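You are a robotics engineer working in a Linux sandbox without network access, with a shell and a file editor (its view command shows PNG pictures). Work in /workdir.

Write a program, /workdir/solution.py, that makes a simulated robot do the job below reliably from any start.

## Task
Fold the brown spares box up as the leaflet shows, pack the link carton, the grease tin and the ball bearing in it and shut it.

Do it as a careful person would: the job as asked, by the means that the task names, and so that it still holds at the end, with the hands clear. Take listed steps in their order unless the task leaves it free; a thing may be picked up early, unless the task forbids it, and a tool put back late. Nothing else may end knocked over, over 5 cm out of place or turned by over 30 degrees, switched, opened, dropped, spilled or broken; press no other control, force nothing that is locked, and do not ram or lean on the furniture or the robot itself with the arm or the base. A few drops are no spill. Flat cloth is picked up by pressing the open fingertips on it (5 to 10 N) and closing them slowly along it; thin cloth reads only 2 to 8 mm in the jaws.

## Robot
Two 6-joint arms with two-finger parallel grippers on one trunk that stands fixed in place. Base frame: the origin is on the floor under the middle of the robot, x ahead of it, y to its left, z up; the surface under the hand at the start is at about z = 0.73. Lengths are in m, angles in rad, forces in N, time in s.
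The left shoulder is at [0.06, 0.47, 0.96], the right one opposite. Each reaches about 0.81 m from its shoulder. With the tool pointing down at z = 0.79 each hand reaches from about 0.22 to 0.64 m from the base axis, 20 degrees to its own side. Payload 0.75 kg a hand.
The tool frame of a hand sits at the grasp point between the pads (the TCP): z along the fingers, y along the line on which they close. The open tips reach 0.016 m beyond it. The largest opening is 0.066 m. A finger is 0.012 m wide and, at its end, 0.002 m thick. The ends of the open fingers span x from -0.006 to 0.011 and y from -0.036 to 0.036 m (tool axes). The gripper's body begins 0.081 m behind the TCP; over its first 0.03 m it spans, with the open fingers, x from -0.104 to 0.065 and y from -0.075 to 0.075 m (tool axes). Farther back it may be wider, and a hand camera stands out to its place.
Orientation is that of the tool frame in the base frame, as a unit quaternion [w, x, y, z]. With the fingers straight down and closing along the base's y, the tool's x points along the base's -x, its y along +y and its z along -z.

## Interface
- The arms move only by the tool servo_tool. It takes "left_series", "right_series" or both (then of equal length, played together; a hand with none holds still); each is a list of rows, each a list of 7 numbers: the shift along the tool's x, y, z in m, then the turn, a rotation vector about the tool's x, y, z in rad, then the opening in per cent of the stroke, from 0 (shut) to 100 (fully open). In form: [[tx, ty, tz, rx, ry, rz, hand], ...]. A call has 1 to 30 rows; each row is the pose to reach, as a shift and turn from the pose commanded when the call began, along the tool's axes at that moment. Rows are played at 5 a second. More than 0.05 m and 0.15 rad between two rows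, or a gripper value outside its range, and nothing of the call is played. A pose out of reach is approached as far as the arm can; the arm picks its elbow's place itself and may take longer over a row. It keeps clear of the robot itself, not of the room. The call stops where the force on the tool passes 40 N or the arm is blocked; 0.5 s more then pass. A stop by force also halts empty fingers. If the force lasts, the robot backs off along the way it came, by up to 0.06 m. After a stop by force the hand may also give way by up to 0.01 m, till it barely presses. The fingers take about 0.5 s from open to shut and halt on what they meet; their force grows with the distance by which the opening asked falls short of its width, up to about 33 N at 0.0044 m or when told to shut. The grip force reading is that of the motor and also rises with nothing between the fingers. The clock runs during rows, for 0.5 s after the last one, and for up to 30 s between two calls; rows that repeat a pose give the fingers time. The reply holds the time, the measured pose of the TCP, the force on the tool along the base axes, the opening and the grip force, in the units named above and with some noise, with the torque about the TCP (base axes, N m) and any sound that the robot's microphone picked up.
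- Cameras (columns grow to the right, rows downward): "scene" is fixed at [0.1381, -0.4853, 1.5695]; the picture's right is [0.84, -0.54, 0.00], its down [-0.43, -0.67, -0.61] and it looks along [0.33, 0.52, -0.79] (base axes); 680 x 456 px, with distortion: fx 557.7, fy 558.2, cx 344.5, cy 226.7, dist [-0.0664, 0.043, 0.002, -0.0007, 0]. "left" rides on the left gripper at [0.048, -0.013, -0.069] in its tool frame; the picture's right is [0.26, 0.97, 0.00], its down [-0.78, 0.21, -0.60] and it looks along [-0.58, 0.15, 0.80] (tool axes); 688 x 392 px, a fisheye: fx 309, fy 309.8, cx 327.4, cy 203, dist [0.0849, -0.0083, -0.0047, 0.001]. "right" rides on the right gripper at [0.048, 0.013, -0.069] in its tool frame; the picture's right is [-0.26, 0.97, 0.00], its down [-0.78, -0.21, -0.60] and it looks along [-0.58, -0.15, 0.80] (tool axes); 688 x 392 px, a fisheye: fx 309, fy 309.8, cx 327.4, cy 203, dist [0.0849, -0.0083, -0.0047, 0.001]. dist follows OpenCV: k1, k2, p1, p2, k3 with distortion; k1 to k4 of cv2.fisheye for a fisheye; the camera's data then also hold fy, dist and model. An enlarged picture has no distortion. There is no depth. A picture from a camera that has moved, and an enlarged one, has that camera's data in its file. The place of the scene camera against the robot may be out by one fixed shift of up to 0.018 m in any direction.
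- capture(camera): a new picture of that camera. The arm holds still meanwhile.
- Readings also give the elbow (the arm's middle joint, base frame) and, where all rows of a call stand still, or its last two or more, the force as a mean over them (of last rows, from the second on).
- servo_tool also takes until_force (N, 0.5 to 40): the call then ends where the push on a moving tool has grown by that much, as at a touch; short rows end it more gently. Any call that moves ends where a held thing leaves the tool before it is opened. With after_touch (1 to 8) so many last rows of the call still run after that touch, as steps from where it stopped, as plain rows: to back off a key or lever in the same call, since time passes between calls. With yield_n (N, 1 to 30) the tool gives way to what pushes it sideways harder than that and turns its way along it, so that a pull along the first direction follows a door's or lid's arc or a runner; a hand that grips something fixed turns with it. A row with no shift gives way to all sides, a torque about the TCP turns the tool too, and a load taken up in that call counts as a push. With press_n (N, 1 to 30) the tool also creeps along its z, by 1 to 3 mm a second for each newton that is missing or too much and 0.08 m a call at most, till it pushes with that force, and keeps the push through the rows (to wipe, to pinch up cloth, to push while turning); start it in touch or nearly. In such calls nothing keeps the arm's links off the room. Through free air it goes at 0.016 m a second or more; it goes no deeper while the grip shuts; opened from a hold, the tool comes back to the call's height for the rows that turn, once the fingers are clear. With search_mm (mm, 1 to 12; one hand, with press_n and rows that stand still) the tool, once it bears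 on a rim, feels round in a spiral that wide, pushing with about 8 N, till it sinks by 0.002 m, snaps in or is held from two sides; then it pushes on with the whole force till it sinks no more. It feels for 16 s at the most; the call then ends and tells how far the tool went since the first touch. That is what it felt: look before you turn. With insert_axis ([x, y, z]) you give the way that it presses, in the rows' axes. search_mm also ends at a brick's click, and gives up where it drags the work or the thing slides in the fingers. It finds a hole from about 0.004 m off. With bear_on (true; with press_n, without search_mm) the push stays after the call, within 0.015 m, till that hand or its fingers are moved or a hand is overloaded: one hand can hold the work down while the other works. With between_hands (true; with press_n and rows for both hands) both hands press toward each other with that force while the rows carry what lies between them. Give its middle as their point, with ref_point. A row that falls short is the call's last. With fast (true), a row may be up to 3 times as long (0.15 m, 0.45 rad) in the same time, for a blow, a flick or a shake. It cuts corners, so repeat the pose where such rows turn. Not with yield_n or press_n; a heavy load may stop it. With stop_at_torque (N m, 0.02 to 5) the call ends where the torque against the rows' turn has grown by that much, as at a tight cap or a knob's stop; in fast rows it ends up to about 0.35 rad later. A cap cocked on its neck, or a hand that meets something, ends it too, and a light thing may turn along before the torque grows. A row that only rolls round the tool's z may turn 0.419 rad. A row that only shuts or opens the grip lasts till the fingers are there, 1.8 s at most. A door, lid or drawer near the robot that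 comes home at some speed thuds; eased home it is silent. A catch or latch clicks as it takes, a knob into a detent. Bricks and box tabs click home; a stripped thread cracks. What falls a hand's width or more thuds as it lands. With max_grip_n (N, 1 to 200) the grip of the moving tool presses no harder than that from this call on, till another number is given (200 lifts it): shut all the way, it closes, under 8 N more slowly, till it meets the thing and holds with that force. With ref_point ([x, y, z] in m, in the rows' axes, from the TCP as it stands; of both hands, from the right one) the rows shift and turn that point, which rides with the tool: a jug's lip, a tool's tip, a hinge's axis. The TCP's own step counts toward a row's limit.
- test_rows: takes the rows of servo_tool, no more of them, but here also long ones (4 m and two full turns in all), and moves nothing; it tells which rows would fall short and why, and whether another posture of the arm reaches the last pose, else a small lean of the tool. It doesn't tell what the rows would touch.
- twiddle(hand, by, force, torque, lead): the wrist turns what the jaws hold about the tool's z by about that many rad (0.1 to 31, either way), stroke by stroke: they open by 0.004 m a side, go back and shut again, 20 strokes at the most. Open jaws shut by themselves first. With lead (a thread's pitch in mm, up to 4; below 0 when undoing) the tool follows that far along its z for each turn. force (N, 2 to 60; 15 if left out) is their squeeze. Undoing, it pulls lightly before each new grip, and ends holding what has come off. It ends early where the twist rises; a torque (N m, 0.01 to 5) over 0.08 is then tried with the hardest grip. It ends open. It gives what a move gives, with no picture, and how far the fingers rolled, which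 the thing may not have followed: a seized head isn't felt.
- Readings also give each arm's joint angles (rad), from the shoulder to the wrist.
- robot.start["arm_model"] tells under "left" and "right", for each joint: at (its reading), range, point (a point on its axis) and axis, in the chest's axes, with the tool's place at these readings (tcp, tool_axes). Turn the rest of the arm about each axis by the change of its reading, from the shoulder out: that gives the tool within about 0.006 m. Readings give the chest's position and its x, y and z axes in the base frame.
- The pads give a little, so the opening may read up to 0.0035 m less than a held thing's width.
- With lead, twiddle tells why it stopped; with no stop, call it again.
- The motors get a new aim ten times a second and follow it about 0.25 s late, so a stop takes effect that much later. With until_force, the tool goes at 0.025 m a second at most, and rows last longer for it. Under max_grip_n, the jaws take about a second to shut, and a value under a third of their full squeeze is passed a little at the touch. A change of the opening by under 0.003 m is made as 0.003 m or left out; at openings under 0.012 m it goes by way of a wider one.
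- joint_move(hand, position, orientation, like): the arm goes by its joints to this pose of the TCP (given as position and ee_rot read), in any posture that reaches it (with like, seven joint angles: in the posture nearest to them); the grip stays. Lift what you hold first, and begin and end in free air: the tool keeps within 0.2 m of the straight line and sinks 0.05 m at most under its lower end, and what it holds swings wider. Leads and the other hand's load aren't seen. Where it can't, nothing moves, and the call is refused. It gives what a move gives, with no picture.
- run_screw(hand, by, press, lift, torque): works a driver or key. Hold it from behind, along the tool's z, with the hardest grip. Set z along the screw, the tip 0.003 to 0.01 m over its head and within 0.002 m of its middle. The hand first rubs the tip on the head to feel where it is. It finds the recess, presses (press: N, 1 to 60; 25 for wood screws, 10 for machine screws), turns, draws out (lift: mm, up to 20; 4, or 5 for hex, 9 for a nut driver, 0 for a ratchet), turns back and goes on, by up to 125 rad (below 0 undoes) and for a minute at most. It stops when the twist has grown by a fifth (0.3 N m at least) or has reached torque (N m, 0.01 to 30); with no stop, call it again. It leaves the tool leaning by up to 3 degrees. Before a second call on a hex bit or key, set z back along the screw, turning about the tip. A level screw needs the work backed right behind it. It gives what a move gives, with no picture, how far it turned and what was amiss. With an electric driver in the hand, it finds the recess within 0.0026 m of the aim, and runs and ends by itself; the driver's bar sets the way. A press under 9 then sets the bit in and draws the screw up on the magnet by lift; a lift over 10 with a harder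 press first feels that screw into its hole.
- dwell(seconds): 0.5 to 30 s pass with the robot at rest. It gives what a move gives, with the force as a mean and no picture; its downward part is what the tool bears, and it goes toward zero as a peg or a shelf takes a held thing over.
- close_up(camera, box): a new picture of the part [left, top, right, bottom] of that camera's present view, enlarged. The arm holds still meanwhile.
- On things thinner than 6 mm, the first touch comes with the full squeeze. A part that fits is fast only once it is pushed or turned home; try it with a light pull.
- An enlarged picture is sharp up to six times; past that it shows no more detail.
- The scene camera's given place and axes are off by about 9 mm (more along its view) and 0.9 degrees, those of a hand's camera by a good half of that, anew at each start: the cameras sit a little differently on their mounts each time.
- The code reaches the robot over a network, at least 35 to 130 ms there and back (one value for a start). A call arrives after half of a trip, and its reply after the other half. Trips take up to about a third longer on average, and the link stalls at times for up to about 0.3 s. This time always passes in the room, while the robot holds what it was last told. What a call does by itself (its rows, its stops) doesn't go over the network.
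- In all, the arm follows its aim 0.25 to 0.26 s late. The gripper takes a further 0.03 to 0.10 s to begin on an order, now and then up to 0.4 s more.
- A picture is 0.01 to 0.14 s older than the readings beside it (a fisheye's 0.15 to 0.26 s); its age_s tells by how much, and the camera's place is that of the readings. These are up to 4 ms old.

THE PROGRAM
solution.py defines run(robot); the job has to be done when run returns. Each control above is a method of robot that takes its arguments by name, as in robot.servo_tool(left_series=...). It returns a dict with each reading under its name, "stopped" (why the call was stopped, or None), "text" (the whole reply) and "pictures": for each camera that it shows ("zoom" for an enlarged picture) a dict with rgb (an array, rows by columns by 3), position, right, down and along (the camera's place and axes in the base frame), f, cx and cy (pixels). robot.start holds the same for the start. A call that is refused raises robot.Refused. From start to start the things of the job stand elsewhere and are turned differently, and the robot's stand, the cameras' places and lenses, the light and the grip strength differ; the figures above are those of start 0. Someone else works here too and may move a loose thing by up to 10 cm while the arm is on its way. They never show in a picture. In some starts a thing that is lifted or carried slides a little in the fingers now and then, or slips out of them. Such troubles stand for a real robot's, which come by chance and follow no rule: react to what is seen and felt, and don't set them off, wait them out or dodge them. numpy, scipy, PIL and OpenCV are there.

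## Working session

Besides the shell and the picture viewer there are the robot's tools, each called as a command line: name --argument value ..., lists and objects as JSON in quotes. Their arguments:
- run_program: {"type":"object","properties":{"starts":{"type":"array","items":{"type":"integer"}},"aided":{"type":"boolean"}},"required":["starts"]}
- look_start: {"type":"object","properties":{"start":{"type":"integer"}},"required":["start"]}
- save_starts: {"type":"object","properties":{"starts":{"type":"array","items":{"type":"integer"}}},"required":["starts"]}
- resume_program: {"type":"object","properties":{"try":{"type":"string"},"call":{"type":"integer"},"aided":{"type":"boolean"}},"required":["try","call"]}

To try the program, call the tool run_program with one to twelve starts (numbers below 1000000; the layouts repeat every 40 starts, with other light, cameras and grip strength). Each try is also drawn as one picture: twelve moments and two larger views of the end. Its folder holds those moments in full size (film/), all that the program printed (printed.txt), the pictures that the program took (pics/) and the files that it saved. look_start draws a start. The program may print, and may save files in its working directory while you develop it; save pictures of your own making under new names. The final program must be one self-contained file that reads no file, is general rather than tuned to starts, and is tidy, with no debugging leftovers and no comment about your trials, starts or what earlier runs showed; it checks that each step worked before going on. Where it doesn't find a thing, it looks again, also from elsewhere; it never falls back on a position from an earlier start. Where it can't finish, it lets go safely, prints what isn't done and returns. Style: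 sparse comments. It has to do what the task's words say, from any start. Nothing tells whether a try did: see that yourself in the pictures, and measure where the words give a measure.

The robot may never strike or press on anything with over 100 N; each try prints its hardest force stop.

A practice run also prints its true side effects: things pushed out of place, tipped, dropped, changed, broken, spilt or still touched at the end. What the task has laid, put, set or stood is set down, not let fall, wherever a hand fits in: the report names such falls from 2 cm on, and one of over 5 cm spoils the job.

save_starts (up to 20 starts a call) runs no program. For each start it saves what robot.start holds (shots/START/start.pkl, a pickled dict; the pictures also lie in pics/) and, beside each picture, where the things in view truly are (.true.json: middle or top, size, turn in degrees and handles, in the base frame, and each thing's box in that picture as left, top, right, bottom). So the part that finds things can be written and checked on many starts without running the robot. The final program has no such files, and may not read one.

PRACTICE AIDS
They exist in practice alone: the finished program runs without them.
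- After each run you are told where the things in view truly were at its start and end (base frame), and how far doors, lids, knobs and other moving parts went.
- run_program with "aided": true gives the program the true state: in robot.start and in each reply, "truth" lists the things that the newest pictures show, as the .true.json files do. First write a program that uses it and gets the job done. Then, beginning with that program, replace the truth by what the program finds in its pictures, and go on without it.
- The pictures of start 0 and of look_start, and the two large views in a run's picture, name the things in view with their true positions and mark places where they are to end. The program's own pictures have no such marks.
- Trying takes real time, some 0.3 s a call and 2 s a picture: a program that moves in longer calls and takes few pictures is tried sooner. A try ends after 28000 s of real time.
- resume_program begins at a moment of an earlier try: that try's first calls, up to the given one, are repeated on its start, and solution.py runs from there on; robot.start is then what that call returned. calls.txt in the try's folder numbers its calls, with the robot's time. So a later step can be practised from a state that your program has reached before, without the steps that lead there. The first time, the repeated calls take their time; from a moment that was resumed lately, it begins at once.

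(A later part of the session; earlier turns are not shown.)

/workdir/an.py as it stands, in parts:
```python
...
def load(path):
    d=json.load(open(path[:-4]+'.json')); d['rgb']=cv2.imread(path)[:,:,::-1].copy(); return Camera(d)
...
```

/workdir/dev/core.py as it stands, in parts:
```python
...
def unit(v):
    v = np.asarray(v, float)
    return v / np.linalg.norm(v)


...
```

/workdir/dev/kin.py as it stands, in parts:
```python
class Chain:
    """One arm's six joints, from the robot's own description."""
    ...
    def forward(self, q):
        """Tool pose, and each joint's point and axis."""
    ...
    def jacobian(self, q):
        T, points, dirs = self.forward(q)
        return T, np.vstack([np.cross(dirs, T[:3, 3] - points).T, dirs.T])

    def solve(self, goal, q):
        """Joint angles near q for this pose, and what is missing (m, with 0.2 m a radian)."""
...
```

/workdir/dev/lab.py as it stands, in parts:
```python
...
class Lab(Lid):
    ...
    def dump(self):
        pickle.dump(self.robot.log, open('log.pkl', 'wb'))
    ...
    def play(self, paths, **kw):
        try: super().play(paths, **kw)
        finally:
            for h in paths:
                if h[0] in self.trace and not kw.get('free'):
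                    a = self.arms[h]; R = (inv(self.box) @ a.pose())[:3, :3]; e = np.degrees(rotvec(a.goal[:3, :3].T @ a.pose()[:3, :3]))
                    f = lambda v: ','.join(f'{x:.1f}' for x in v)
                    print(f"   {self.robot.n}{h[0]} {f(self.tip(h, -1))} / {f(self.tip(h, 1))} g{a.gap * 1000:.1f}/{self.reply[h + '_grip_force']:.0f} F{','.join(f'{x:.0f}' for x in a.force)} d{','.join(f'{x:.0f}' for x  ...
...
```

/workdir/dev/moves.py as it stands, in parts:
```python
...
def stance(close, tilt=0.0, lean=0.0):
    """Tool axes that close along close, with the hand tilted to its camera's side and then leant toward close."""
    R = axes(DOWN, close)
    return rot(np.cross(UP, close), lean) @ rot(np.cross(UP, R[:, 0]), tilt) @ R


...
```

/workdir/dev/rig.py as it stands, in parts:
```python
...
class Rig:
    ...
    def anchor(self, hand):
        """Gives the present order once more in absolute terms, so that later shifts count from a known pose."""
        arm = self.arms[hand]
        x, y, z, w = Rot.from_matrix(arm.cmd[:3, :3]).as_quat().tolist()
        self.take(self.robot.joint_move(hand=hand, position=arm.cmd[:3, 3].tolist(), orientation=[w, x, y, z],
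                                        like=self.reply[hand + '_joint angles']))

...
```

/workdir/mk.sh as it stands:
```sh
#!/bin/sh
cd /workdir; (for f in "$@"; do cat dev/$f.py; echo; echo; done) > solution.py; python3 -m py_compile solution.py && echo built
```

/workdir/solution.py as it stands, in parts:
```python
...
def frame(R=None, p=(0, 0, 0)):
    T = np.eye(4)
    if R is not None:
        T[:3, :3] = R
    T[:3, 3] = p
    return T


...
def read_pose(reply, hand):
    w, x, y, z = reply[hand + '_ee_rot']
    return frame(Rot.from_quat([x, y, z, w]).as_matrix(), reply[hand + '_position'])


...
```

```bash
cd /workdir
./mk.sh core model vision kin rig calib moves pack job lid; python3 - <<'EOF'
import pickle, numpy as np
np.set_printoptions(suppress=True, linewidth=200, precision=1)
d=pickle.load(open('runs/059_start12/ck_over.pkl','rb'))
for h in ('left','right'):
    a=d['_arms'][h]; print(h,len(a['lags']),'trim',a['trim']*1000,'play',a['play']*1000)
    for l in a['lags'][-22:]: print(l[0], l[1]*1000, np.round(l[2],1))
EOF
```

```text
built
left 76 trim [ 1.6 -4.2 -8.6  1.7  1.1  0.5] play [3.5 4.4 9.1 4.  2.7 4.6]
[ 1.  1.  1. -1. -1.  1.] [ 5.6 11.1  5.   6.5 -2.8 -0.6] [ 1.   0.5  1.9 -0.1  0.7 -0.6]
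[ 1.  1.  1. -1. -1.  1.] [ 6.2  6.8  3.4 12.4 -8.7 -5.8] [ 1.   0.5  1.9 -0.2  0.7 -0.6]
[-1.  1.  1.  1. -1. -1.] [-3.4 14.5  3.2  3.  -2.3 -5.8] [0.6 0.6 1.8 0.1 0.8 0.4]
[-1.  1.  1. -1. -1.  1.] [-3.1 12.9  2.1 -6.1 -9.3  7.8] [0.6 0.6 1.8 0.1 0.8 0.4]
[-1.  1.  1.  1. -1. -1.] [ -4.   15.1 -15.3   4.9   7.6  -8.6] [ 0.7  1.1  0.7 -0.   1.4 -1. ]
[-1.  1. -1.  1. -1. -1.] [ -2.1   8.  -12.2   0.6  -5.   -8.3] [ 0.7  1.1  0.7  0.   1.4 -1. ]
[-1.  1.  1.  1. -1. -1.] [ -2.4  -5.5  23.1   5.  -16.6  -5.3] [ 0.7  1.1  0.7 -0.   1.4 -1. ]
[-1.   1.   1.   1.  -1.  -0.8] [-2.3  1.4 17.4  4.6 -9.2 -0.8] [ 0.7  1.1  0.7 -0.   1.4 -1. ]
[ 1.  1.  1. -1. -1.  1.] [ 5.4  9.9  3.4 15.  -3.  -8. ] [ 1.   0.5  1.9 -0.2  0.8 -0.5]
[ 0.7  1.  -1.   1.  -1.  -1. ] [  2.5  13.1 -13.7  16.9  -5.6 -14.5] [ 1.   0.6  1.8 -0.2  0.7 -0.5]
[-1.  -1.   0.4 -1.  -1.   1. ] [ 20.2   1.5 -16.5 -21.5   2.6  28.3] [-0.2 -0.5  2.2 -0.   1.4 -0.3]
[ 1.  1.  1.  1. -1. -1.] [ 4.9  7.4 -4.2  5.7 -5.1 -8. ] [ 0.5  1.   1.   0.4  1.2 -1.3]
[-1. -1. -1. -1.  1.  1.] [ 14.1   2.4 -26.9 -20.3  15.7  20.3] [-0.2 -0.5  2.2 -0.   1.4 -0.2]
[-1.  1. -1. -1.  1. -1.] [ 6.5  2.  -0.3 -3.1 -2.7  3.8] [-0.2 -0.4  2.2 -0.1  1.4 -0.2]
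[ 1.  1.  1.  1. -1. -1.] [  3.5   0.7 -11.4  -2.5   3.9   5.4] [ 1.   0.5  2.1  0.   0.4 -0.8]
[-1.  1. -1. -1.  1. -1.] [  0.7   0.4 -18.6  -0.4  -1.7   6.9] [-0.2 -0.5  2.2 -0.1  1.4 -0.2]
[ 1.  1.  1.  1. -1. -1.] [  7.8  -6.7   3.4  15.1  -2.7 -12. ] [ 0.5  0.6  1.9  0.5  0.6 -0. ]
[-1. -1. -1. -1.  1. -1.] [ -8.7 -12.9  -8.8  -0.3  -8.5  -5.6] [-0.2 -0.4  2.2 -0.1  1.4 -0.2]
[ 1.   1.   0.9  1.  -1.  -1. ] [ 4.5 -7.1 -9.2  7.6 -1.6 -6.8] [ 1.   0.7  1.6  0.5  0.6 -1.1]
[-1.  1. -1.  1. -1. -1.] [ -0.   -6.4 -18.4  10.4   1.3 -10.9] [ 0.7  1.   1.2  1.1  0.8 -1.8]
[ 1.  1.  1.  1. -1. -1.] [ 4.8 -4.9 -1.3 -2.2 -3.2  3.1] [ 0.9  0.5  1.8  0.1  0.8 -0.8]
[-1.  1. -1.  1. -1. -1.] [ -4.4   0.7 -21.6   3.1   7.7  -1. ] [ 0.3  0.7  2.   1.5  1.  -2.7]
right 57 trim [  3.7   0.2  -7.2   3.3   8.  -10.3] play [ 0.1  9.2  9.5  4.1  5.4 -2.3]
[-1.   1.   1.   0.9 -1.  -1. ] [ -5.4   5.8   5.3 -11.8  -0.3   2.8] [ 0.6  0.7  1.4 -0.   1.   0.1]
[-1.  1.  1. -1. -1.  1.] [ -1.8   0.4   8.9 -21.8  -3.1   9.5] [ 0.5  0.9  1.  -0.   1.2  0.1]
[-0.1  1.   1.  -0.8 -1.  -0.5] [  2.4   1.2   5.8 -17.   -4.    1.1] [ 0.5  0.9  1.  -0.   1.2  0.1]
[-1. -1.  1. -1.  1. -1.] [ 25.7  -5.9 -17.5 -30.2  20.8  30.2] [-0.3 -0.5  2.2 -0.   1.4 -0.2]
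[ 1.  1.  1. -1. -1. -1.] [  1.1   2.4   7.6 -17.7   0.6   3.4] [ 0.4  0.7  1.3 -0.   1.1 -0.1]
[-0.   1.   1.  -1.  -1.  -0.6] [  0.4   2.7   8.3 -20.2  -1.    6.4] [ 0.4  0.8  1.3 -0.   1.1 -0.1]
[-1.  1.  1.  1. -1. -1.] [ -0.9  15.6  -2.8 -12.8  13.4   6.2] [ 0.7  0.3  2.2 -0.   0.7  0.8]
[-1.  1.  0. -1. -1. -1.] [ -0.4  11.4 -10.8 -18.2   4.1   7. ] [ 0.7  0.3  2.2 -0.   0.6  0.7]
[-1.  1.  1. -1. -1. -1.] [  3.1   5.1   5.3 -23.8   4.4  21.2] [ 0.5  0.5  1.8 -0.   0.9  0.5]
[ 1.  1.  1. -1. -1.  1.] [  3.9   8.2   3.3 -18.6   7.3  18.1] [ 0.5  0.5  1.8 -0.   0.8  0.5]
[-1.  -1.  -1.   0.6  1.  -1. ] [ 23.4 -16.4 -29.  -25.2  22.3  30. ] [-0.2 -0.5  2.2 -0.   1.4 -0.2]
[ 1.  1.  1.  1. -1. -1.] [ 1.9  9.9 -1.7  1.4  6.7 -1.3] [1.  0.9 1.2 0.3 0.8 2.5]
[ 0.4  1.  -1.   1.  -1.  -1. ] [ 2.1  6.3 -3.4 -2.9 -8.2 -0.7] [1.  0.9 1.2 0.3 0.8 2.5]
[-1.  1.  1.  1. -1. -1.] [ 2.1 14.6 -5.  -7.6  4.   1.9] [0.9 1.  0.9 0.3 0.9 2.4]
[-1.  1. -1.  1. -1. -1.] [  1.6   9.4 -10.6  -5.   -1.8   1.2] [0.9 1.  0.9 0.3 0.9 2.4]
[-1.  1.  1.  1. -1. -1.] [-1.   3.1 15.1  0.1 -5.3 -3.3] [0.9 1.  0.9 0.3 1.  2.4]
[-1.  1.  1.  1. -1. -1.] [-0.6  1.   9.8 -3.7 -2.2 -2.7] [0.9 1.1 0.9 0.3 0.9 2.4]
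[ 1.  1.  1.  1. -1. -1.] [ 2.1  9.9  6.8 -1.2 -1.1  0.5] [0.9 0.9 1.1 0.3 0.8 2.4]
[ 1.  1. -1.  1. -1. -1.] [ 4.5  7.5 -7.  -6.7 -3.9  6. ] [0.9 0.9 1.1 0.3 0.8 2.4]
[-1. -1. -1. -1.  1. -1.] [ 24.3 -12.1 -29.1 -27.2  21.5  27.2] [-0.2 -0.5  2.2 -0.   1.4 -0.2]
[ 1.  1.  1. -1. -1.  1.] [  4.7   4.9   0.8  15.8   6.9 -18.9] [ 1.   0.3  2.2 -1.2  0.6  2.1]
[ 1.  1.  1. -1. -1.  1.] [  4.8   8.6   2.1  12.5   5.5 -18.5] [ 1.   0.3  2.2 -1.2  0.6  2.2]
```

```bash
cd /workdir && ls -la runs/*/log.pkl; head -5 runs/059_start12/calls.txt; cat > t6.py <<'EOF'
import pickle, sys
from solution import *
np.set_printoptions(suppress=True, linewidth=200, precision=1)
d=pickle.load(open('runs/055_start12/ck_flap.pkl','rb'))
log=pickle.load(open('runs/059_start12/log.pkl','rb'))
st = pickle.load(open('shots/12/start.pkl', 'rb'))
h='left'; C=Chain(st,h)
cm=[d['_arms'][h]['cmd'].copy() for _ in range(3)]
prev=log[0][3]
print(log[1][3]['text'])
for n,name,kw,r in log[1:]:
    if h+'_series' in kw:
        row=np.array(kw[h+'_series'][-1]); M=read_pose(prev,h)
        out=[]
        for i,c in enumerate(cm):
            Rp=c[:3,:3] if i==0 else M[:3,:3]; Rr=c[:3,:3] if i<2 else M[:3,:3]
            cm[i]=frame(Rot.from_rotvec(Rr@row[3:6]).as_matrix()@c[:3,:3], c[:3,3]+Rp@row[:3])
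            out.append((cm[i][:3,3]-r[h+'_position'])*1000)
        print(n,len(kw[h+'_series']),'%3.0f'%(np.linalg.norm(row[:3])*1000),*out,r[h+'_force'])
    prev=r
EOF
python3 t6.py
```

```text
-rw-r--r-- 1 agent agent 145063 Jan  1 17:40 runs/005_start0/log.pkl
-rw-r--r-- 1 agent agent  46680 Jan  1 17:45 runs/006_start0/log.pkl
-rw-r--r-- 1 agent agent 200179 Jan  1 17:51 runs/007_start0/log.pkl
-rw-r--r-- 1 agent agent 547810 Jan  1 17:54 runs/008_start0/log.pkl
-rw-r--r-- 1 agent agent 549626 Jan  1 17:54 runs/008_start12/log.pkl
-rw-r--r-- 1 agent agent 197916 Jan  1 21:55 runs/059_start12/log.pkl
1 3.2 s servo_tool
2 4.0 s joint_move
3 4.7 s joint_move
4 4.8 s capture
5 8.3 s servo_tool
time: 945.2
left_position: [0.2637, 0.524, 1.0025]
left_ee_rot: [-0.025, 0.017, 0.999, 0.02]
left_force: [0.6, -1.0, -0.6]
left_ft_torque: [0.0, 0.03, 0.04]
left_finger_gap: 0.0657
left_grip_force: 0.0
left_joint angles: [-0.209, -0.45, 0.0, 2.203, -0.052, 1.429, -0.237]
left_elbow: [-0.0149, 0.454, 1.2561]
right_position: [0.3399, -0.2067, 0.8224]
right_ee_rot: [0.322, 0.05, 0.945, -0.008]
right_force: [-0.5, -0.2, 1.7]
right_ft_torque: [-0.03, 0.02, -0.04]
right_finger_gap: 0.0344
right_grip_force: 0.0
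right_joint angles: [1.045, 0.304, 0.0, 2.239, -1.175, 0.639, 2.145]
right_elbow: [0.1331, -0.3429, 1.229]
right joints allow a turn about the tool's z of: [0.873, -5.061]
chest position: [-0.0002, 0.0, 0.96]
chest axes: [[1.0, 0.0, 0.0], [0.0, 1.0, 0.0], [0.0, 0.0, 1.0]]
591 23 579 [ 0.4 -6.1  6.6] [-6.3 -7.3  8.3] [-6.3 -7.3  8.3] [-0.6, 0.5, 0.8]
592 9  72 [ -0.7 -10.8  10.9] [ -7.  -12.   11.2] [ -7.  -12.   11.2] [-2.0, 5.4, 2.2]
593 10  11 [-1.4 -8.8  9.9] [ -7.6 -10.   10.2] [ -7.6 -10.   10.2] [-0.9, 4.9, 3.5]Traceback (most recent call last):
  File "/workdir/t6.py", line 13, in <module>
    row=np.array(kw[h+'_series'][-1]); M=read_pose(prev,h)
                                         ~~~~~~~~~^^^^^^^^
  File "/workdir/solution.py", line 58, in read_pose
    w, x, y, z = reply[hand + '_ee_rot']
                 ~~~~~^^^^^^^^^^^^^^^^^^
KeyError: 'left_ee_rot'
```

```bash
cd /workdir && sed -i 's/^    prev=r/    if h+"_ee_rot" in r: prev=r/' t6.py && python3 t6.py | tail -24; cat > t7.py <<'EOF'
import pickle, sys
from solution import *
np.set_printoptions(suppress=True, linewidth=200, precision=1)
log=pickle.load(open('runs/008_start12/log.pkl','rb'))
print(len(log), [ (l[1]) for l in log[:12]], type(log[1]))
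EOF
python3 t7.py
```

```text
right_joint angles: [1.045, 0.304, 0.0, 2.239, -1.175, 0.639, 2.145]
right_elbow: [0.1331, -0.3429, 1.229]
right joints allow a turn about the tool's z of: [0.873, -5.061]
chest position: [-0.0002, 0.0, 0.96]
chest axes: [[1.0, 0.0, 0.0], [0.0, 1.0, 0.0], [0.0, 0.0, 1.0]]
591 23 579 [ 0.4 -6.1  6.6] [-6.3 -7.3  8.3] [-6.3 -7.3  8.3] [-0.6, 0.5, 0.8]
592 9  72 [ -0.7 -10.8  10.9] [ -7.  -12.   11.2] [ -7.  -12.   11.2] [-2.0, 5.4, 2.2]
593 10  11 [-1.4 -8.8  9.9] [ -7.6 -10.   10.2] [ -7.6 -10.   10.2] [-0.9, 4.9, 3.5]
595 7  61 [ 8.3 -3.5 18.9] [ 1.7 -4.6 20.5] [ 1.7 -4.6 20.5] [1.0, -4.6, -2.0]
597 11 134 [ 5.3 -5.6 10.8] [-1.3 -7.5 10.4] [-1.3 -7.5 10.4] [-3.6, 3.4, 1.2]
598 8  62 [ 1.6 -8.8 14.1] [ -5.  -10.7  12.4] [ -5.  -10.7  12.4] [-3.1, 5.4, 2.0]
599 10  11 [-0.5 -7.4 13.3] [-7.  -9.4 11.3] [-7.  -9.4 11.3] [-1.0, 2.9, 2.6]
601 7  59 [ 7.6 -3.1 18.6] [ 0.7 -5.1 17.9] [ 0.7 -5.1 17.9] [1.1, -1.7, 0.2]
603 12 195 [-0.3 -2.5  2.4] [-6.1 -5.1  7.6] [-6.1 -5.1  7.6] [0.6, 0.0, 0.6]
604 4  30 [-0.1 -3.5  2.8] [-6.1 -5.9  8. ] [-6.1 -5.9  8. ] [0.5, -0.7, 1.4]
605 5  10 [ 2.9 -7.7  8. ] [ -3.1 -10.2  13.1] [ -3.1 -10.2  13.1] [-0.3, 1.4, 1.1]
606 15 133 [-1.6 -9.2 10.1] [ -6.  -13.7  13.7] [ -6.  -13.7  13.7] [-2.9, 6.1, 0.1]
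608 6  86 [ 1.9 -2.9 11.6] [-3.5 -5.8 17.2] [-3.5 -5.8 17.2] [2.5, -3.6, 0.0]
609 2   2 [ 2.8 -5.6 13.8] [-2.7 -8.5 19.4] [-2.7 -8.5 19.4] [2.9, -3.6, -1.2]
610 2  45 [ 4.6 -6.7 17.8] [ -0.2 -10.8  23.2] [ -0.2 -10.8  23.2] [-0.2, 0.1, -1.4]
612 14 159 [ 8.5 -1.7  4.3] [ 1.4 -2.9 10.9] [ 1.4 -2.9 10.9] [-1.8, 1.4, 2.7]
613 16 171 [ 2.9 -6.6 20.6] [-2.6 -9.3 25.7] [-2.6 -9.3 25.7] [-0.8, 1.2, -2.4]
615 7  82 [ 0.2 -6.3 10.6] [-4.4 -9.7 14. ] [-4.4 -9.7 14. ] [-3.2, 3.6, 0.7]
617 8  88 [-10.  -12.2   9. ] [-14.4 -15.2  10.9] [-14.4 -15.2  10.9] [-4.7, 14.3, 5.2]Traceback (most recent call last):
  File "/workdir/t7.py", line 5, in <module>
    print(len(log), [ (l[1]) for l in log[:12]], type(log[1]))
                       ~^^^
KeyError: 1
```

```bash
cd /workdir && cat > t6.py <<'EOF'
import pickle, sys
from solution import *
np.set_printoptions(suppress=True, linewidth=200, precision=1, formatter={'float':lambda x:'%5.1f'%x})
d=pickle.load(open('runs/055_start12/ck_flap.pkl','rb'))
log=pickle.load(open('runs/059_start12/log.pkl','rb'))
st = pickle.load(open('shots/12/start.pkl', 'rb'))
h='left'; C=Chain(st,h)
c=d['_arms'][h]['cmd'].copy(); qc=d['_arms'][h]['q_cmd']; t0=log[0][3]['time']
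for n,name,kw,r in log[1:]:
    if h+'_series' in kw:
        qs=[qc]
        for row in np.array(kw[h+'_series']):
            T=c@frame(Rot.from_rotvec(row[3:6]).as_matrix(),row[:3]); qs.append(C.solve(T,qs[-1])[0])
        c=T; qc=qs[-1]; qs=np.array(qs)
        q=C.solve(read_pose(r,h),qc)[0]
        J=C.jacobian(q)[1]; tau=-J.T@np.r_[r[h+'_force'],r[h+'_ft_torque']]
        print(n,len(qs)-1,'%.1f'%(r['time']-t0),'lag',(qc-q)*1000,'tau',tau,'last',((qs[-1]-qs[max(0,len(qs)-3)])*1000).round().astype(int), 'qr',(np.array(r[h+'_joint angles'])[C.used]-q)[:3]*1000)
    t0=r.get('time',t0)
EOF
python3 t6.py
```

```text
591 23 5.2 lag [  4.5  -6.8  -9.5   7.3  -1.6  -6.6] tau [ -0.1   0.2  -0.1  -0.1  -0.2  -0.1] last [  0 103   5  76 -97 -92] qr [  1.0   1.0   1.6]
592 9 2.4 lag [  9.9  -4.4 -27.1  -1.7   4.0   7.4] tau [  0.3   0.1  -1.3   0.1  -0.9  -0.0] last [ 22  25 -51 -22  17  43] qr [  0.2   1.0  -1.1]
593 10 2.6 lag [  7.8  -7.2 -16.4   6.0  -2.0  -2.8] tau [  0.8   1.1  -0.5   0.2  -0.6  -0.1] last [0 0 0 0 0 0] qr [  1.2  -0.6   0.5]
595 7 2.0 lag [-12.0 -35.8   4.1  13.7  -3.0 -15.7] tau [ -0.6  -0.2   1.1  -0.2   0.6  -0.0] last [-16 -39  80  32 -32 -51] qr [  1.1  -0.2   1.6]
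597 11 2.8 lag [ -0.0  -5.8 -19.3  10.1   1.4 -10.3] tau [ -0.4  -0.3  -1.2   0.2  -0.8  -0.0] last [   0  109  -24   81  -39 -111] qr [  0.6   0.1   0.6]
598 8 2.3 lag [  6.9  -7.4 -25.8   1.5   3.6   7.4] tau [  0.3   0.0  -1.0   0.2  -0.8   0.0] last [  11   48 -103  -52   20   77] qr [ -0.4  -1.8   2.6]
599 10 2.5 lag [  7.9 -12.3 -13.0   2.8   0.2  -0.2] tau [  0.5   1.2   0.2   0.0  -0.3   0.1] last [0 0 0 0 0 0] qr [  0.7  -0.2   1.9]
601 7 2.1 lag [ -5.5 -26.4  -8.3  -2.1   5.7   2.3] tau [ -0.0   0.5   0.7  -0.3   0.2  -0.1] last [-25 -28  60  30  10 -59] qr [  0.3  -1.2   2.1]
603 12 3.1 lag [  4.7  -4.8  -1.4  -2.2  -3.2   3.1] tau [  0.2   0.3   0.3   0.1   0.1   0.0] last [   0   87   24   22 -107  -28] qr [  1.1  -0.2   0.5]
604 4 1.3 lag [  4.7  -3.4  -5.9   0.6   2.1  -1.6] tau [ -0.0   0.7   0.6  -0.0   0.1   0.0] last [  0  23   2   5 -24  -6] qr [  1.6  -0.7   1.3]
605 5 1.6 lag [  5.3 -10.5 -15.0  -0.4   0.8   5.2] tau [  0.2   0.2  -0.3   0.1  -0.3   0.0] last [0 0 0 0 0 0] qr [  1.5   0.5  -0.3]
606 15 3.6 lag [  9.9  -8.0 -22.6   3.8  -1.0   3.5] tau [  0.3  -0.6  -2.0   0.1  -1.4  -0.0] last [ 10  23 -55  -6  42  10] qr [  0.5  -1.9   0.3]
608 6 1.8 lag [ -4.7 -26.2   0.8  13.3  -1.5 -15.4] tau [  0.0   0.7   1.7   0.0   1.0  -0.0] last [ -35  -21  125   34 -136  -55] qr [ -0.7  -1.9   2.2]
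609 2 0.9 lag [ -0.0 -25.6  -9.7   4.9   5.0  -4.4] tau [  0.2   0.1   1.4   0.1   0.9   0.0] last [ 4 -2  3  0 -2  9] qr [  0.0   0.5  -1.2]
610 2 1.0 lag [  2.1 -28.8 -18.2  -6.3   4.7   8.4] tau [ -0.1  -0.6  -0.4  -0.0  -0.0   0.0] last [  2 -68 -54 -11 110  15] qr [  0.3  -0.5  -0.6]
612 14 3.4 lag [ -4.3   1.0 -21.8   3.4   7.6  -1.1] tau [ -0.1   0.6  -0.4   0.2  -0.6  -0.0] last [   0  139  -34   66   -6 -124] qr [ -0.4   0.3   0.2]
613 16 3.8 lag [  8.9 -36.1 -13.0   1.2  -4.0   8.5] tau [  0.1  -1.2  -1.0   0.4   0.2   0.0] last [ 29  -9 -26  -9 -26  46] qr [  1.5  -2.7   2.0]
615 7 2.0 lag [  7.8  -6.4 -19.0   3.4   0.9   3.8] tau [ -0.4   0.2  -1.1   0.3  -0.6   0.0] last [ 26  13 -44 -23 -23  50] qr [  0.7   0.0   0.3]
617 8 2.3 lag [ 26.6  -2.0 -21.4  -2.1  -8.0  13.0] tau [  1.5   2.2  -1.6   0.5  -1.5   0.0] last [ 16  31 -50 -29 -12  43] qr [  0.4  -0.6   2.6]
```

```bash
cd /workdir && cat > dev/e18.py <<'EOF'
import pickle
def run(robot):
    rig = Rig(robot); rng = np.random.default_rng(1); log = []
    rig.play({h: [(PARK[h], STROKE, None)] for h in HANDS}, step=0.035)
    for h in HANDS: rig.anchor(h)
    for i in range(70):
        paths = {}
        for h, k in zip(HANDS, (1, -1)):
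            a = rig.arms[h]
            while True:
                if i % 3 == 0:
                    R = stance(ACROSS[h] if rng.random() < 0.7 else AY, rng.uniform(5, 45), rng.uniform(-15, 15))
                    T = frame(R, [rng.uniform(0.29, 0.47), k * rng.uniform(0.03, 0.3), rng.uniform(0.81, 0.88)])
                    if i % 18 == 15: T = PARK[h]
                else:
                    T = frame(p=unit(rng.normal(size=3)) * rng.uniform(0.015, 0.04)) @ a.goal
                q, miss = a.chain.solve(T, a.q)
                if miss < 1e-3 and q[4] > 0.4 and q[2] > 0.5 and T[2, 3] > 0.8 and k * T[1, 3] > 0.1 * (i % 6 < 3) + 0.0 and 0.26 < T[0, 3] < 0.48 and abs(q[5]) < 2.6 and k * T[1, 3] > (0.02 if (i // 3) % 2 == (k > 0) else 0.22): break
                if rng.random() < 0.002: T = a.goal; break
            paths[h] = [(T, 0.04, None)]
        try: rig.play(paths, step=0.03 if i % 3 == 0 else 0.01, hold=i % 2)
        except Trouble as e:
            print(i, e)
            for h in HANDS: rig.anchor(h)
            continue
        log.append({h: dict(q=a.q, q_cmd=a.q_cmd, lean=a.lean, f=a.force, i=i, hold=i % 2) for h, a in rig.arms.items()})
        if i in (40, 55):
            for h in HANDS: rig.anchor(h)
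    pickle.dump((log, {k: v for k, v in robot.start.items() if k != 'pictures'}), open('lags.pkl', 'wb'))
EOF
./mk.sh core model vision kin rig calib moves e18
```

```text
built
```

run_program --starts '[12,3,7,21]'

```text
start 12: the program ran to its end; ended at 144 s after 77 calls; force stops 0; side effects: none; picture: runs/061_start12/film.png
truly, at the start (base frame, m): brown spares box middle [0.421, 0.032, 0.731], turned -1.0 degrees; link carton middle [0.562, -0.223, 0.739], turned -148.0 degrees; brown spares box inside top [0.421, 0.034, 0.733], turned -1.0 degrees; grease tin middle [0.316, -0.218, 0.739], turned 109.0 degrees; ball bearing middle [0.461, -0.201, 0.739], turned -28.0 degrees; brown spares box left side middle [0.314, 0.034, 0.731], turned to 0.0 degrees (shut 90.0, open 0.0); brown spares box left back ear middle [0.316, 0.145, 0.731], turned to 0.0 degrees (shut 90.0, open 0.0); brown spares box back wall middle [0.423, 0.144, 0.731], turned to -0.0 degrees (shut 90.0, open 0.0); wheel fork middle [0.404, -0.439, 0.751], turned -88.0 degrees; brown spares box left front ear middle [0.312, -0.078, 0.731], turned to -0.0 degrees (shut 90.0, open 0.0); brown spares box left lid wing middle [0.329, 0.255, 0.731], turned to 0.0 degrees (shut 90.0, open 0.0); brown spares box inner wall middle [0.417, -0.136, 0.731], turned to 0.0 degrees (shut 90.0, open 0.0); brown spares box front wall middle [0.418, -0.08, 0.731], turned to -0.0 degrees (shut 90.0, open 0.0); brown spares box lid middle [0.425, 0.25, 0.731], turned to 0.0 degrees (shut 90.0, open 0.0); wheel fork middle [0.274, -0.437, 0.751], turned -92.0 degrees; wheel fork middle [0.404, -0.509, 0.751], turned -93.0 degrees
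truly, at the end (base frame, m): brown spares box middle [0.421, 0.032, 0.731], turned -1.0 degrees; link carton middle [0.562, -0.223, 0.739], turned -148.0 degrees; brown spares box inside top [0.421, 0.034, 0.733], turned -1.0 degrees; grease tin middle [0.316, -0.218, 0.739], turned 109.0 degrees; ball bearing middle [0.461, -0.201, 0.739], turned -28.0 degrees; wheel fork middle [0.274, -0.511, 0.751], turned -87.0 degrees; wheel fork middle [0.274, -0.437, 0.751], turned -92.0 degrees; wheel fork middle [0.404, -0.509, 0.751], turned -93.0 degrees; wheel fork middle [0.404, -0.439, 0.751], turned -88.0 degrees; polish bottle middle [0.4, 0.668, 0.77], turned -90.0 degrees; felt wheel middle [0.322, 0.704, 0.739], turned 90.0 degrees; compound bar middle [0.405, 0.739, 0.766], turned -98.0 degrees; brown spares box lid flap middle [0.427, 0.352, 0.731], turned to 0.0 degrees (shut 90.0, open 0.0); brown spares box left lid wing middle [0.329, 0.255, 0.731], turned to 0.0 degrees (shut 90.0, open 0.0); felt wheel middle [0.322, 0.787, 0.739], turned 90.0 degrees; compound bar middle [0.405, 0.807, 0.766], turned -84.0 degrees
truly, parts that move: brown spares box left side turns from 90 (shut) to 0 (open) degrees: 0 at the start, 0 to 0 on the way, 0 at the end; brown spares box left back ear turns from 90 (shut) to 0 (open) degrees: 0 at the start, 0 to 0 on the way, 0 at the end; brown spares box back wall turns from 90 (shut) to 0 (open) degrees: -0 at the start, -0 to -0 on the way, -0 at the end; brown spares box left front ear turns from 90 (shut) to 0 (open) degrees: -0 at the start, -0 to -0 on the way, -0 at the end; brown spares box left lid wing turns from 90 (shut) to 0 (open) degrees: 0 at the start, 0 to 0 on the way, 0 at the end; brown spares box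 inner wall turns from 90 (shut) to 0 (open) degrees: 0 at the start, 0 to 0 on the way, 0 at the end; brown spares box front wall turns from 90 (shut) to 0 (open) degrees: -0 at the start, -0 to -0 on the way, -0 at the end; brown spares box lid turns from 90 (shut) to 0 (open) degrees: 0 at the start, 0 to 0 on the way, 0 at the end

start 3: the program ran to its end; ended at 146 s after 77 calls; force stops 0; side effects: none; picture: runs/061_start3/film.png
truly, at the start (base frame, m): brown spares box middle [0.411, 0.017, 0.731], turned -3.0 degrees; link carton middle [0.573, -0.264, 0.739], turned 94.0 degrees; brown spares box inside top [0.411, 0.019, 0.733], turned -3.0 degrees; grease tin middle [0.489, -0.272, 0.739], turned 1.0 degrees; ball bearing middle [0.364, -0.347, 0.739], turned 149.0 degrees; brown spares box back wall middle [0.417, 0.129, 0.731], turned to -0.0 degrees (shut 90.0, open 0.0); brown spares box left side middle [0.304, 0.023, 0.731], turned to -0.0 degrees (shut 90.0, open 0.0); brown spares box left back ear middle [0.311, 0.134, 0.731], turned to 0.0 degrees (shut 90.0, open 0.0); brown spares box right side middle [0.517, 0.011, 0.731], turned to -0.0 degrees (shut 90.0, open 0.0); brown spares box right back ear middle [0.523, 0.122, 0.731], turned to 0.0 degrees (shut 90.0, open 0.0); box leaflet middle [0.656, 0.04, 0.873], turned -89.0 degrees; brown spares box front wall middle [0.405, -0.095, 0.731], turned to -0.0 degrees (shut 90.0, open 0.0); brown spares box inner wall middle [0.402, -0.151, 0.731], turned to 0.0 degrees (shut 90.0, open 0.0); brown spares box lid middle [0.423, 0.235, 0.731], turned to 0.0 degrees (shut 90.0, open 0.0); brown spares box wall top middle [0.403, -0.123, 0.731], turned to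 -0.0 degrees (shut 90.0, open 0.0); brown spares box left front ear middle [0.298, -0.09, 0.731], turned to -0.0 degrees (shut 90.0, open 0.0)
truly, at the end (base frame, m): brown spares box middle [0.411, 0.017, 0.731], turned -3.0 degrees; link carton middle [0.573, -0.264, 0.739], turned 94.0 degrees; brown spares box inside top [0.411, 0.019, 0.733], turned -3.0 degrees; grease tin middle [0.489, -0.272, 0.739], turned 1.0 degrees; ball bearing middle [0.364, -0.347, 0.739], turned 149.0 degrees; wheel fork middle [0.274, -0.537, 0.751], turned -92.0 degrees; wheel fork middle [0.274, -0.611, 0.751], turned -87.0 degrees; polish bottle middle [0.4, 0.568, 0.77], turned -90.0 degrees; felt wheel middle [0.322, 0.604, 0.739], turned 90.0 degrees; compound bar middle [0.405, 0.639, 0.766], turned -98.0 degrees; wheel fork middle [0.404, -0.539, 0.751], turned -88.0 degrees; wheel fork middle [0.404, -0.609, 0.751], turned -93.0 degrees; felt wheel middle [0.322, 0.687, 0.739], turned 90.0 degrees; compound bar middle [0.405, 0.707, 0.766], turned -84.0 degrees; brown spares box lid flap middle [0.428, 0.337, 0.731], turned to 0.0 degrees (shut 90.0, open 0.0); compound bar middle [0.405, 0.775, 0.766], turned -87.0 degrees
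truly, parts that move: brown spares box back wall turns from 90 (shut) to 0 (open) degrees: -0 at the start, -0 to -0 on the way, -0 at the end; brown spares box left side turns from 90 (shut) to 0 (open) degrees: -0 at the start, -0 to -0 on the way, -0 at the end; brown spares box left back ear turns from 90 (shut) to 0 (open) degrees: 0 at the start, 0 to 0 on the way, 0 at the end; brown spares box right side turns from 90 (shut) to 0 (open) degrees: -0 at the start, -0 to -0 on the way, -0 at the end; brown spares box right back ear turns from 90 (shut) to 0 (open) degrees: 0 at the start, 0 to 0 on the way, 0 at the end; brown spares box front wall turns from 90 (shut) to 0 (open) degrees: -0 at the start, -0 to -0 on the way, -0 at the end; brown spares box inner wall turns from 90 (shut) to 0 (open) degrees: 0 at the start, 0 to 0 on the way, 0 at the end; brown spares box lid turns from 90 (shut) to 0 (open) degrees: 0 at the start, 0 to 0 on the way, 0 at the end

start 7: the program ran to its end; ended at 152 s after 77 calls; force stops 0; side effects: none; picture: runs/061_start7/film.png
truly, at the start (base frame, m): brown spares box middle [0.455, 0.155, 0.731], turned 20.0 degrees; link carton middle [0.491, -0.114, 0.739], turned -174.0 degrees; brown spares box inside top [0.454, 0.156, 0.733], turned 20.0 degrees; grease tin middle [0.482, -0.203, 0.739], turned 105.0 degrees; ball bearing middle [0.363, -0.122, 0.739], turned 3.0 degrees; brown spares box left side middle [0.355, 0.118, 0.731], turned to 0.0 degrees (shut 90.0, open 0.0); brown spares box left front ear middle [0.394, 0.013, 0.731], turned to -0.0 degrees (shut 90.0, open 0.0); brown spares box left back ear middle [0.316, 0.222, 0.731], turned to 0.0 degrees (shut 90.0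, open 0.0); brown spares box front wall middle [0.493, 0.05, 0.731], turned to -0.0 degrees (shut 90.0, open 0.0); brown spares box wall top middle [0.503, 0.023, 0.731], turned to -0.0 degrees (shut 90.0, open 0.0); brown spares box back wall middle [0.416, 0.26, 0.731], turned to -0.0 degrees (shut 90.0, open 0.0); wheel fork middle [0.454, -0.389, 0.751], turned -88.0 degrees; wheel fork middle [0.324, -0.387, 0.751], turned -92.0 degrees; brown spares box inner wall middle [0.513, -0.003, 0.731], turned to -0.0 degrees (shut 90.0, open 0.0); brown spares box right side middle [0.555, 0.192, 0.731], turned to -0.0 degrees (shut 90.0, open 0.0); brown spares box left lid wing middle [0.288, 0.329, 0.731], turned to 0.0 degrees (shut 90.0, open 0.0)
truly, at the end (base frame, m): brown spares box middle [0.455, 0.155, 0.731], turned 20.0 degrees; link carton middle [0.491, -0.114, 0.739], turned -174.0 degrees; brown spares box inside top [0.454, 0.156, 0.733], turned 20.0 degrees; grease tin middle [0.482, -0.203, 0.739], turned 105.0 degrees; ball bearing middle [0.363, -0.122, 0.739], turned 3.0 degrees; wheel fork middle [0.324, -0.461, 0.751], turned -87.0 degrees; brown spares box lid flap middle [0.344, 0.455, 0.731], turned to 0.0 degrees (shut 90.0, open 0.0); wheel fork middle [0.324, -0.387, 0.751], turned -92.0 degrees; brown spares box left lid wing middle [0.288, 0.329, 0.731], turned to 0.0 degrees (shut 90.0, open 0.0); brown spares box lid middle [0.379, 0.36, 0.731], turned to -0.0 degrees (shut 90.0, open 0.0); wheel fork middle [0.454, -0.459, 0.751], turned -93.0 degrees; wheel fork middle [0.454, -0.389, 0.751], turned -88.0 degrees; brown spares box right lid wing middle [0.469, 0.396, 0.731], turned to 0.0 degrees (shut 90.0, open 0.0); polish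 bottle middle [0.45, 0.718, 0.77], turned -90.0 degrees; felt wheel middle [0.372, 0.754, 0.739], turned 90.0 degrees; brown spares box back wall middle [0.416, 0.26, 0.731], turned to -0.0 degrees (shut 90.0, open 0.0)
truly, parts that move: brown spares box left side turns from 90 (shut) to 0 (open) degrees: 0 at the start, 0 to 0 on the way, 0 at the end; brown spares box left front ear turns from 90 (shut) to 0 (open) degrees: -0 at the start, -0 to -0 on the way, -0 at the end; brown spares box left back ear turns from 90 (shut) to 0 (open) degrees: 0 at the start, 0 to 0 on the way, 0 at the end; brown spares box front wall turns from 90 (shut) to 0 (open) degrees: -0 at the start, -0 to -0 on the way, -0 at the end; brown spares box wall top turns from 90 (shut) to 0 (open) degrees: -0 at the start, -0 to -0 on the way, -0 at the end; brown spares box back wall turns from 90 (shut) to 0 (open) degrees: -0 at the start, -0 to -0 on the way, -0 at the end; brown spares box inner wall turns from 90 (shut) to 0 (open) degrees: -0 at the start, -0 to -0 on the way, -0 at the end; brown spares box right side turns from 90 (shut) to 0 (open) degrees: -0 at the start, -0 to -0 on the way, -0 at the end

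start 21: the program ran to its end; ended at 145 s after 77 calls; force stops 0; side effects: none; picture: runs/061_start21/film.png
truly, at the start (base frame, m): brown spares box middle [0.38, 0.119, 0.731], turned 9.0 degrees; link carton middle [0.505, -0.207, 0.739], turned -66.0 degrees; brown spares box inside top [0.379, 0.121, 0.733], turned 9.0 degrees; grease tin middle [0.3, -0.25, 0.739], turned -96.0 degrees; ball bearing middle [0.381, -0.172, 0.739], turned -30.0 degrees; brown spares box left side middle [0.274, 0.103, 0.731], turned to 0.0 degrees (shut 90.0, open 0.0); brown spares box back wall middle [0.363, 0.23, 0.731], turned to -0.0 degrees (shut 90.0, open 0.0); brown spares box left back ear middle [0.257, 0.213, 0.731], turned to 0.0 degrees (shut 90.0, open 0.0); brown spares box front wall middle [0.397, 0.009, 0.731], turned to -0.0 degrees (shut 90.0, open 0.0); brown spares box left front ear middle [0.291, -0.008, 0.731], turned to -0.0 degrees (shut 90.0, open 0.0); brown spares box right side middle [0.485, 0.135, 0.731], turned to -0.0 degrees (shut 90.0, open 0.0); brown spares box wall top middle [0.401, -0.019, 0.731], turned to -0.0 degrees (shut 90.0, open 0.0); brown spares box right back ear middle [0.468, 0.245, 0.731], turned to 0.0 degrees (shut 90.0, open 0.0); brown spares box inner wall middle [0.405, -0.047, 0.731], turned to -0.0 degrees (shut 90.0, open 0.0); brown spares box lid middle [0.347, 0.335, 0.731], turned to 0.0 degrees (shut 90.0, open 0.0); brown spares box left lid wing middle [0.251, 0.324, 0.731], turned to 0.0 degrees (shut 90.0, open 0.0)
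truly, at the end (base frame, m): brown spares box middle [0.38, 0.119, 0.731], turned 9.0 degrees; link carton middle [0.505, -0.207, 0.739], turned -66.0 degrees; brown spares box inside top [0.379, 0.121, 0.733], turned 9.0 degrees; grease tin middle [0.3, -0.25, 0.739], turned -96.0 degrees; ball bearing middle [0.381, -0.172, 0.739], turned -30.0 degrees; wheel fork middle [0.274, -0.511, 0.751], turned -87.0 degrees; wheel fork middle [0.274, -0.437, 0.751], turned -92.0 degrees; brown spares box lid flap middle [0.331, 0.436, 0.731], turned to 0.0 degrees (shut 90.0, open 0.0); wheel fork middle [0.404, -0.509, 0.751], turned -93.0 degrees; wheel fork middle [0.404, -0.439, 0.751], turned -88.0 degrees; polish bottle middle [0.4, 0.668, 0.77], turned -90.0 degrees; felt wheel middle [0.322, 0.704, 0.739], turned 90.0 degrees; brown spares box left lid wing middle [0.251, 0.324, 0.731], turned to 0.0 degrees (shut 90.0, open 0.0); brown spares box lid middle [0.347, 0.335, 0.731], turned to 0.0 degrees (shut 90.0, open 0.0); compound bar middle [0.405, 0.739, 0.766], turned -98.0 degrees; brown spares box right lid wing middle [0.441, 0.353, 0.731], turned to 0.0 degrees (shut 90.0, open 0.0)
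truly, parts that move: brown spares box left side turns from 90 (shut) to 0 (open) degrees: 0 at the start, 0 to 0 on the way, 0 at the end; brown spares box back wall turns from 90 (shut) to 0 (open) degrees: -0 at the start, -0 to -0 on the way, -0 at the end; brown spares box left back ear turns from 90 (shut) to 0 (open) degrees: 0 at the start, 0 to 0 on the way, 0 at the end; brown spares box front wall turns from 90 (shut) to 0 (open) degrees: -0 at the start, -0 to -0 on the way, -0 at the end; brown spares box left front ear turns from 90 (shut) to 0 (open) degrees: -0 at the start, -0 to -0 on the way, -0 at the end; brown spares box right side turns from 90 (shut) to 0 (open) degrees: -0 at the start, -0 to -0 on the way, -0 at the end; brown spares box wall top turns from 90 (shut) to 0 (open) degrees: -0 at the start, -0 to -0 on the way, -0 at the end; brown spares box right back ear turns from 90 (shut) to 0 (open) degrees: 0 at the start, 0 to 0 on the way, 0 at the end
```

```bash
ls /workdir/runs | tail -4
```

```text
061_start12
061_start21
061_start3
061_start7
```

```bash
cd /workdir && cat > t6.py <<'EOF'
import pickle, sys
from solution import *
np.set_printoptions(suppress=True, linewidth=200, precision=1, formatter={'float':lambda x:'%5.1f'%x})
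def grav(C,q):
    T,P,D=C.forward(q); pts=[(P[1]+P[2])/2,(P[2]+P[4])/2,(P[4]*0.6+T[:3,3]*0.4)]; m=[0.8,0.9,1.1]; first=[1,3,5]
    return np.array([sum(mm*9.81*np.cross(p-P[j],DOWN)@D[j] for p,mm,f in zip(pts,m,first) if j<=f) for j in range(6)])
for s in (12,3,7,21):
    log,st=pickle.load(open(f'runs/061_start{s}/lags.pkl','rb'))
    for h in HANDS:
        C=Chain(st,h); L=[l[h] for l in log]
        lag=np.array([l['q_cmd']-l['q'] for l in L])*1000; lean=np.array([l['lean'] for l in L]); G=np.array([grav(C,l['q']) for l in L]); I=np.array([l['i'] for l in L])
        print(s,h)
        for j in range(6):
            ok=np.abs(lean[:,j])>0.95
            out=''
            for A in (np.c_[np.ones(len(L)),lean[:,j]], np.c_[np.ones(len(L)),lean[:,j],G[:,j],np.abs(G[:,j])*lean[:,j]]):
                x=np.linalg.lstsq(A[ok],lag[ok,j],rcond=1e-6)[0]; r=(lag[:,j]-A@x)
                out+=f' {x} rms {r[ok].std():.1f}'
            print('  ',j,out,'G',np.array([G[:,j].min(),G[:,j].max()]),'by time',np.array([r[ok&(I>=a)&(I<b)].mean() for a,b in ((0,14),(14,28),(28,41),(41,56),(56,70))])) if j<3 or s==12 else 0
EOF
python3 t6.py
```

```text
12 left
   0  [  0.2   5.9] rms 2.8 [  0.2   5.9   0.0   0.0] rms 2.8 G [  0.0   0.0] by time [ -0.1   0.6   1.4  -0.4  -1.4]
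   1  [-13.7  10.3] rms 6.3 [  4.0   1.6  -2.8   1.4] rms 2.7 G [  2.6   9.3] by time [ -0.3  -0.6   1.9   0.1  -0.9]
   2  [ -9.1   8.1] rms 3.7 [ -1.5   7.7  -2.1   0.0] rms 3.5 G [  2.4   4.5] by time [  0.9  -0.5  -2.2   0.0   1.5]
   3  [  2.6   4.2] rms 5.3 [  1.4   4.4  -7.5  -2.3] rms 5.1 G [ -0.4   0.2] by time [  0.5   0.2  -3.7   1.7   0.7]
   4  [ -0.2   1.6] rms 3.4 [ -0.4   2.1  -4.8  -4.5] rms 3.3 G [ -0.4   0.2] by time [ -0.4   0.4   0.6  -0.3  -0.3]
   5  [  0.4   5.9] rms 5.8 [  0.5   3.4 3232.8 26967.6] rms 5.3 G [ -0.0   0.0] by time [ -0.3   2.3   1.1  -2.4  -0.4]
12 right
   0  [ -0.2   4.7] rms 2.5 [ -0.2   4.7   0.0   0.0] rms 2.5 G [  0.0   0.0] by time [ -0.9  -0.8   0.3   0.8   0.5]
   1  [-14.4   9.5] rms 5.3 [ -0.2   2.3  -2.3   1.3] rms 2.6 G [  2.5   9.9] by time [ -0.5   1.5  -1.0  -0.6   0.6]
   2  [ -8.5   8.8] rms 4.0 [  0.9   7.6  -2.7   0.3] rms 3.7 G [  2.5   4.5] by time [  1.1  -1.4   0.1   0.3  -0.0]
   3  [  2.4   3.7] rms 5.1 [  1.0   5.0  -7.6  -6.9] rms 4.9 G [ -0.4   0.0] by time [  2.3  -1.4  -0.0  -1.3   0.5]
   4  [  1.1   2.8] rms 3.1 [  0.9   2.4  -3.0   1.7] rms 3.1 G [ -0.4   0.2] by time [ -0.5   1.4  -0.4  -0.2  -0.2]
   5  [  0.2   5.1] rms 5.1 [  0.3   4.0 -16564.3 20516.5] rms 5.0 G [ -0.0   0.0] by time [ -1.5   1.0   0.8   0.3  -0.6]
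3 left
   0  [ -0.5   4.5] rms 3.2 [ -0.5   4.5   0.0   0.0] rms 3.2 G [  0.0   0.0] by time [  0.4  -0.7  -0.8   0.9   0.1]
   1  [-13.4  10.3] rms 5.4 [ -2.0   2.8  -1.8   1.2] rms 3.7 G [  2.6   9.4] by time [  0.9  -0.9   0.4  -0.3   0.1]
   2  [ -9.2   8.0] rms 3.9 [ -2.5   8.2  -1.9  -0.1] rms 3.8 G [  2.4   4.5] by time [ -1.8   0.2   0.2   0.3   1.1]
3 right
   0  [  0.7   4.9] rms 2.4 [  0.7   4.9   0.0   0.0] rms 2.4 G [  0.0   0.0] by time [  0.4   1.0  -0.9   0.3  -0.8]
   1  [-13.5   9.5] rms 5.4 [  0.4   2.9  -2.2   1.1] rms 3.0 G [  2.5   9.9] by time [ -0.6   1.1  -0.5   0.3  -0.6]
   2  [-10.0   9.0] rms 4.5 [  0.6   8.6  -3.0   0.0] rms 4.2 G [  2.5   4.5] by time [  0.5  -2.4   0.7   0.2   1.1]
7 left
   0  [ -0.3   4.8] rms 2.3 [ -0.3   4.8   0.0   0.0] rms 2.3 G [  0.0   0.0] by time [ -0.4   0.8   0.5  -0.0  -0.8]
   1  [-14.5  10.4] rms 5.3 [  0.6   2.7  -2.4   1.2] rms 2.0 G [  2.6   9.3] by time [  0.2   0.6   0.5  -1.0  -0.2]
   2  [ -8.4   8.1] rms 3.6 [  0.6   4.2  -2.5   1.0] rms 3.4 G [  2.4   4.5] by time [ -0.5  -0.1   0.4   0.3  -0.1]
7 right
   0  [  0.3   4.6] rms 2.8 [  0.3   4.6   0.0   0.0] rms 2.8 G [  0.0   0.0] by time [  1.0   1.3  -1.8  -0.5  -0.1]
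   1  [-14.3   9.3] rms 5.4 [  2.3   4.4  -2.6   0.9] rms 2.3 G [  2.4   9.9] by time [ -0.7  -0.5  -0.7   1.5   0.3]
   2  [ -9.0   8.9] rms 3.5 [ -1.5   6.6  -2.1   0.6] rms 3.3 G [  2.5   4.5] by time [  0.8   0.6   0.9  -1.1  -1.0]
21 left
   0  [  0.4   4.5] rms 1.9 [  0.4   4.5   0.0   0.0] rms 1.9 G [  0.0   0.0] by time [ -0.2   0.7   0.5  -0.9   0.1]
   1  [-14.5  10.8] rms 5.5 [  2.2   4.8  -2.6   0.9] rms 1.7 G [  2.6   9.3] by time [  0.1  -0.2   0.1  -0.3   0.4]
   2  [ -8.4   8.4] rms 2.9 [  0.9   4.9  -2.6   0.9] rms 2.6 G [  2.4   4.5] by time [  0.1   0.0  -0.3   0.2  -0.1]
21 right
   0  [  0.1   4.5] rms 1.6 [  0.1   4.5   0.0   0.0] rms 1.6 G [  0.0   0.0] by time [ -0.6  -0.0   0.1   0.6  -0.1]
   1  [-14.3   9.6] rms 4.8 [ -1.4   2.3  -2.0   1.2] rms 2.1 G [  2.5   9.9] by time [ -1.4   0.3  -0.1  -0.1   1.7]
   2  [ -8.3   8.5] rms 3.2 [  1.2   8.3  -2.7  -0.0] rms 2.9 G [  2.5   4.5] by time [  1.9  -0.5  -1.2   0.9  -1.6]
```

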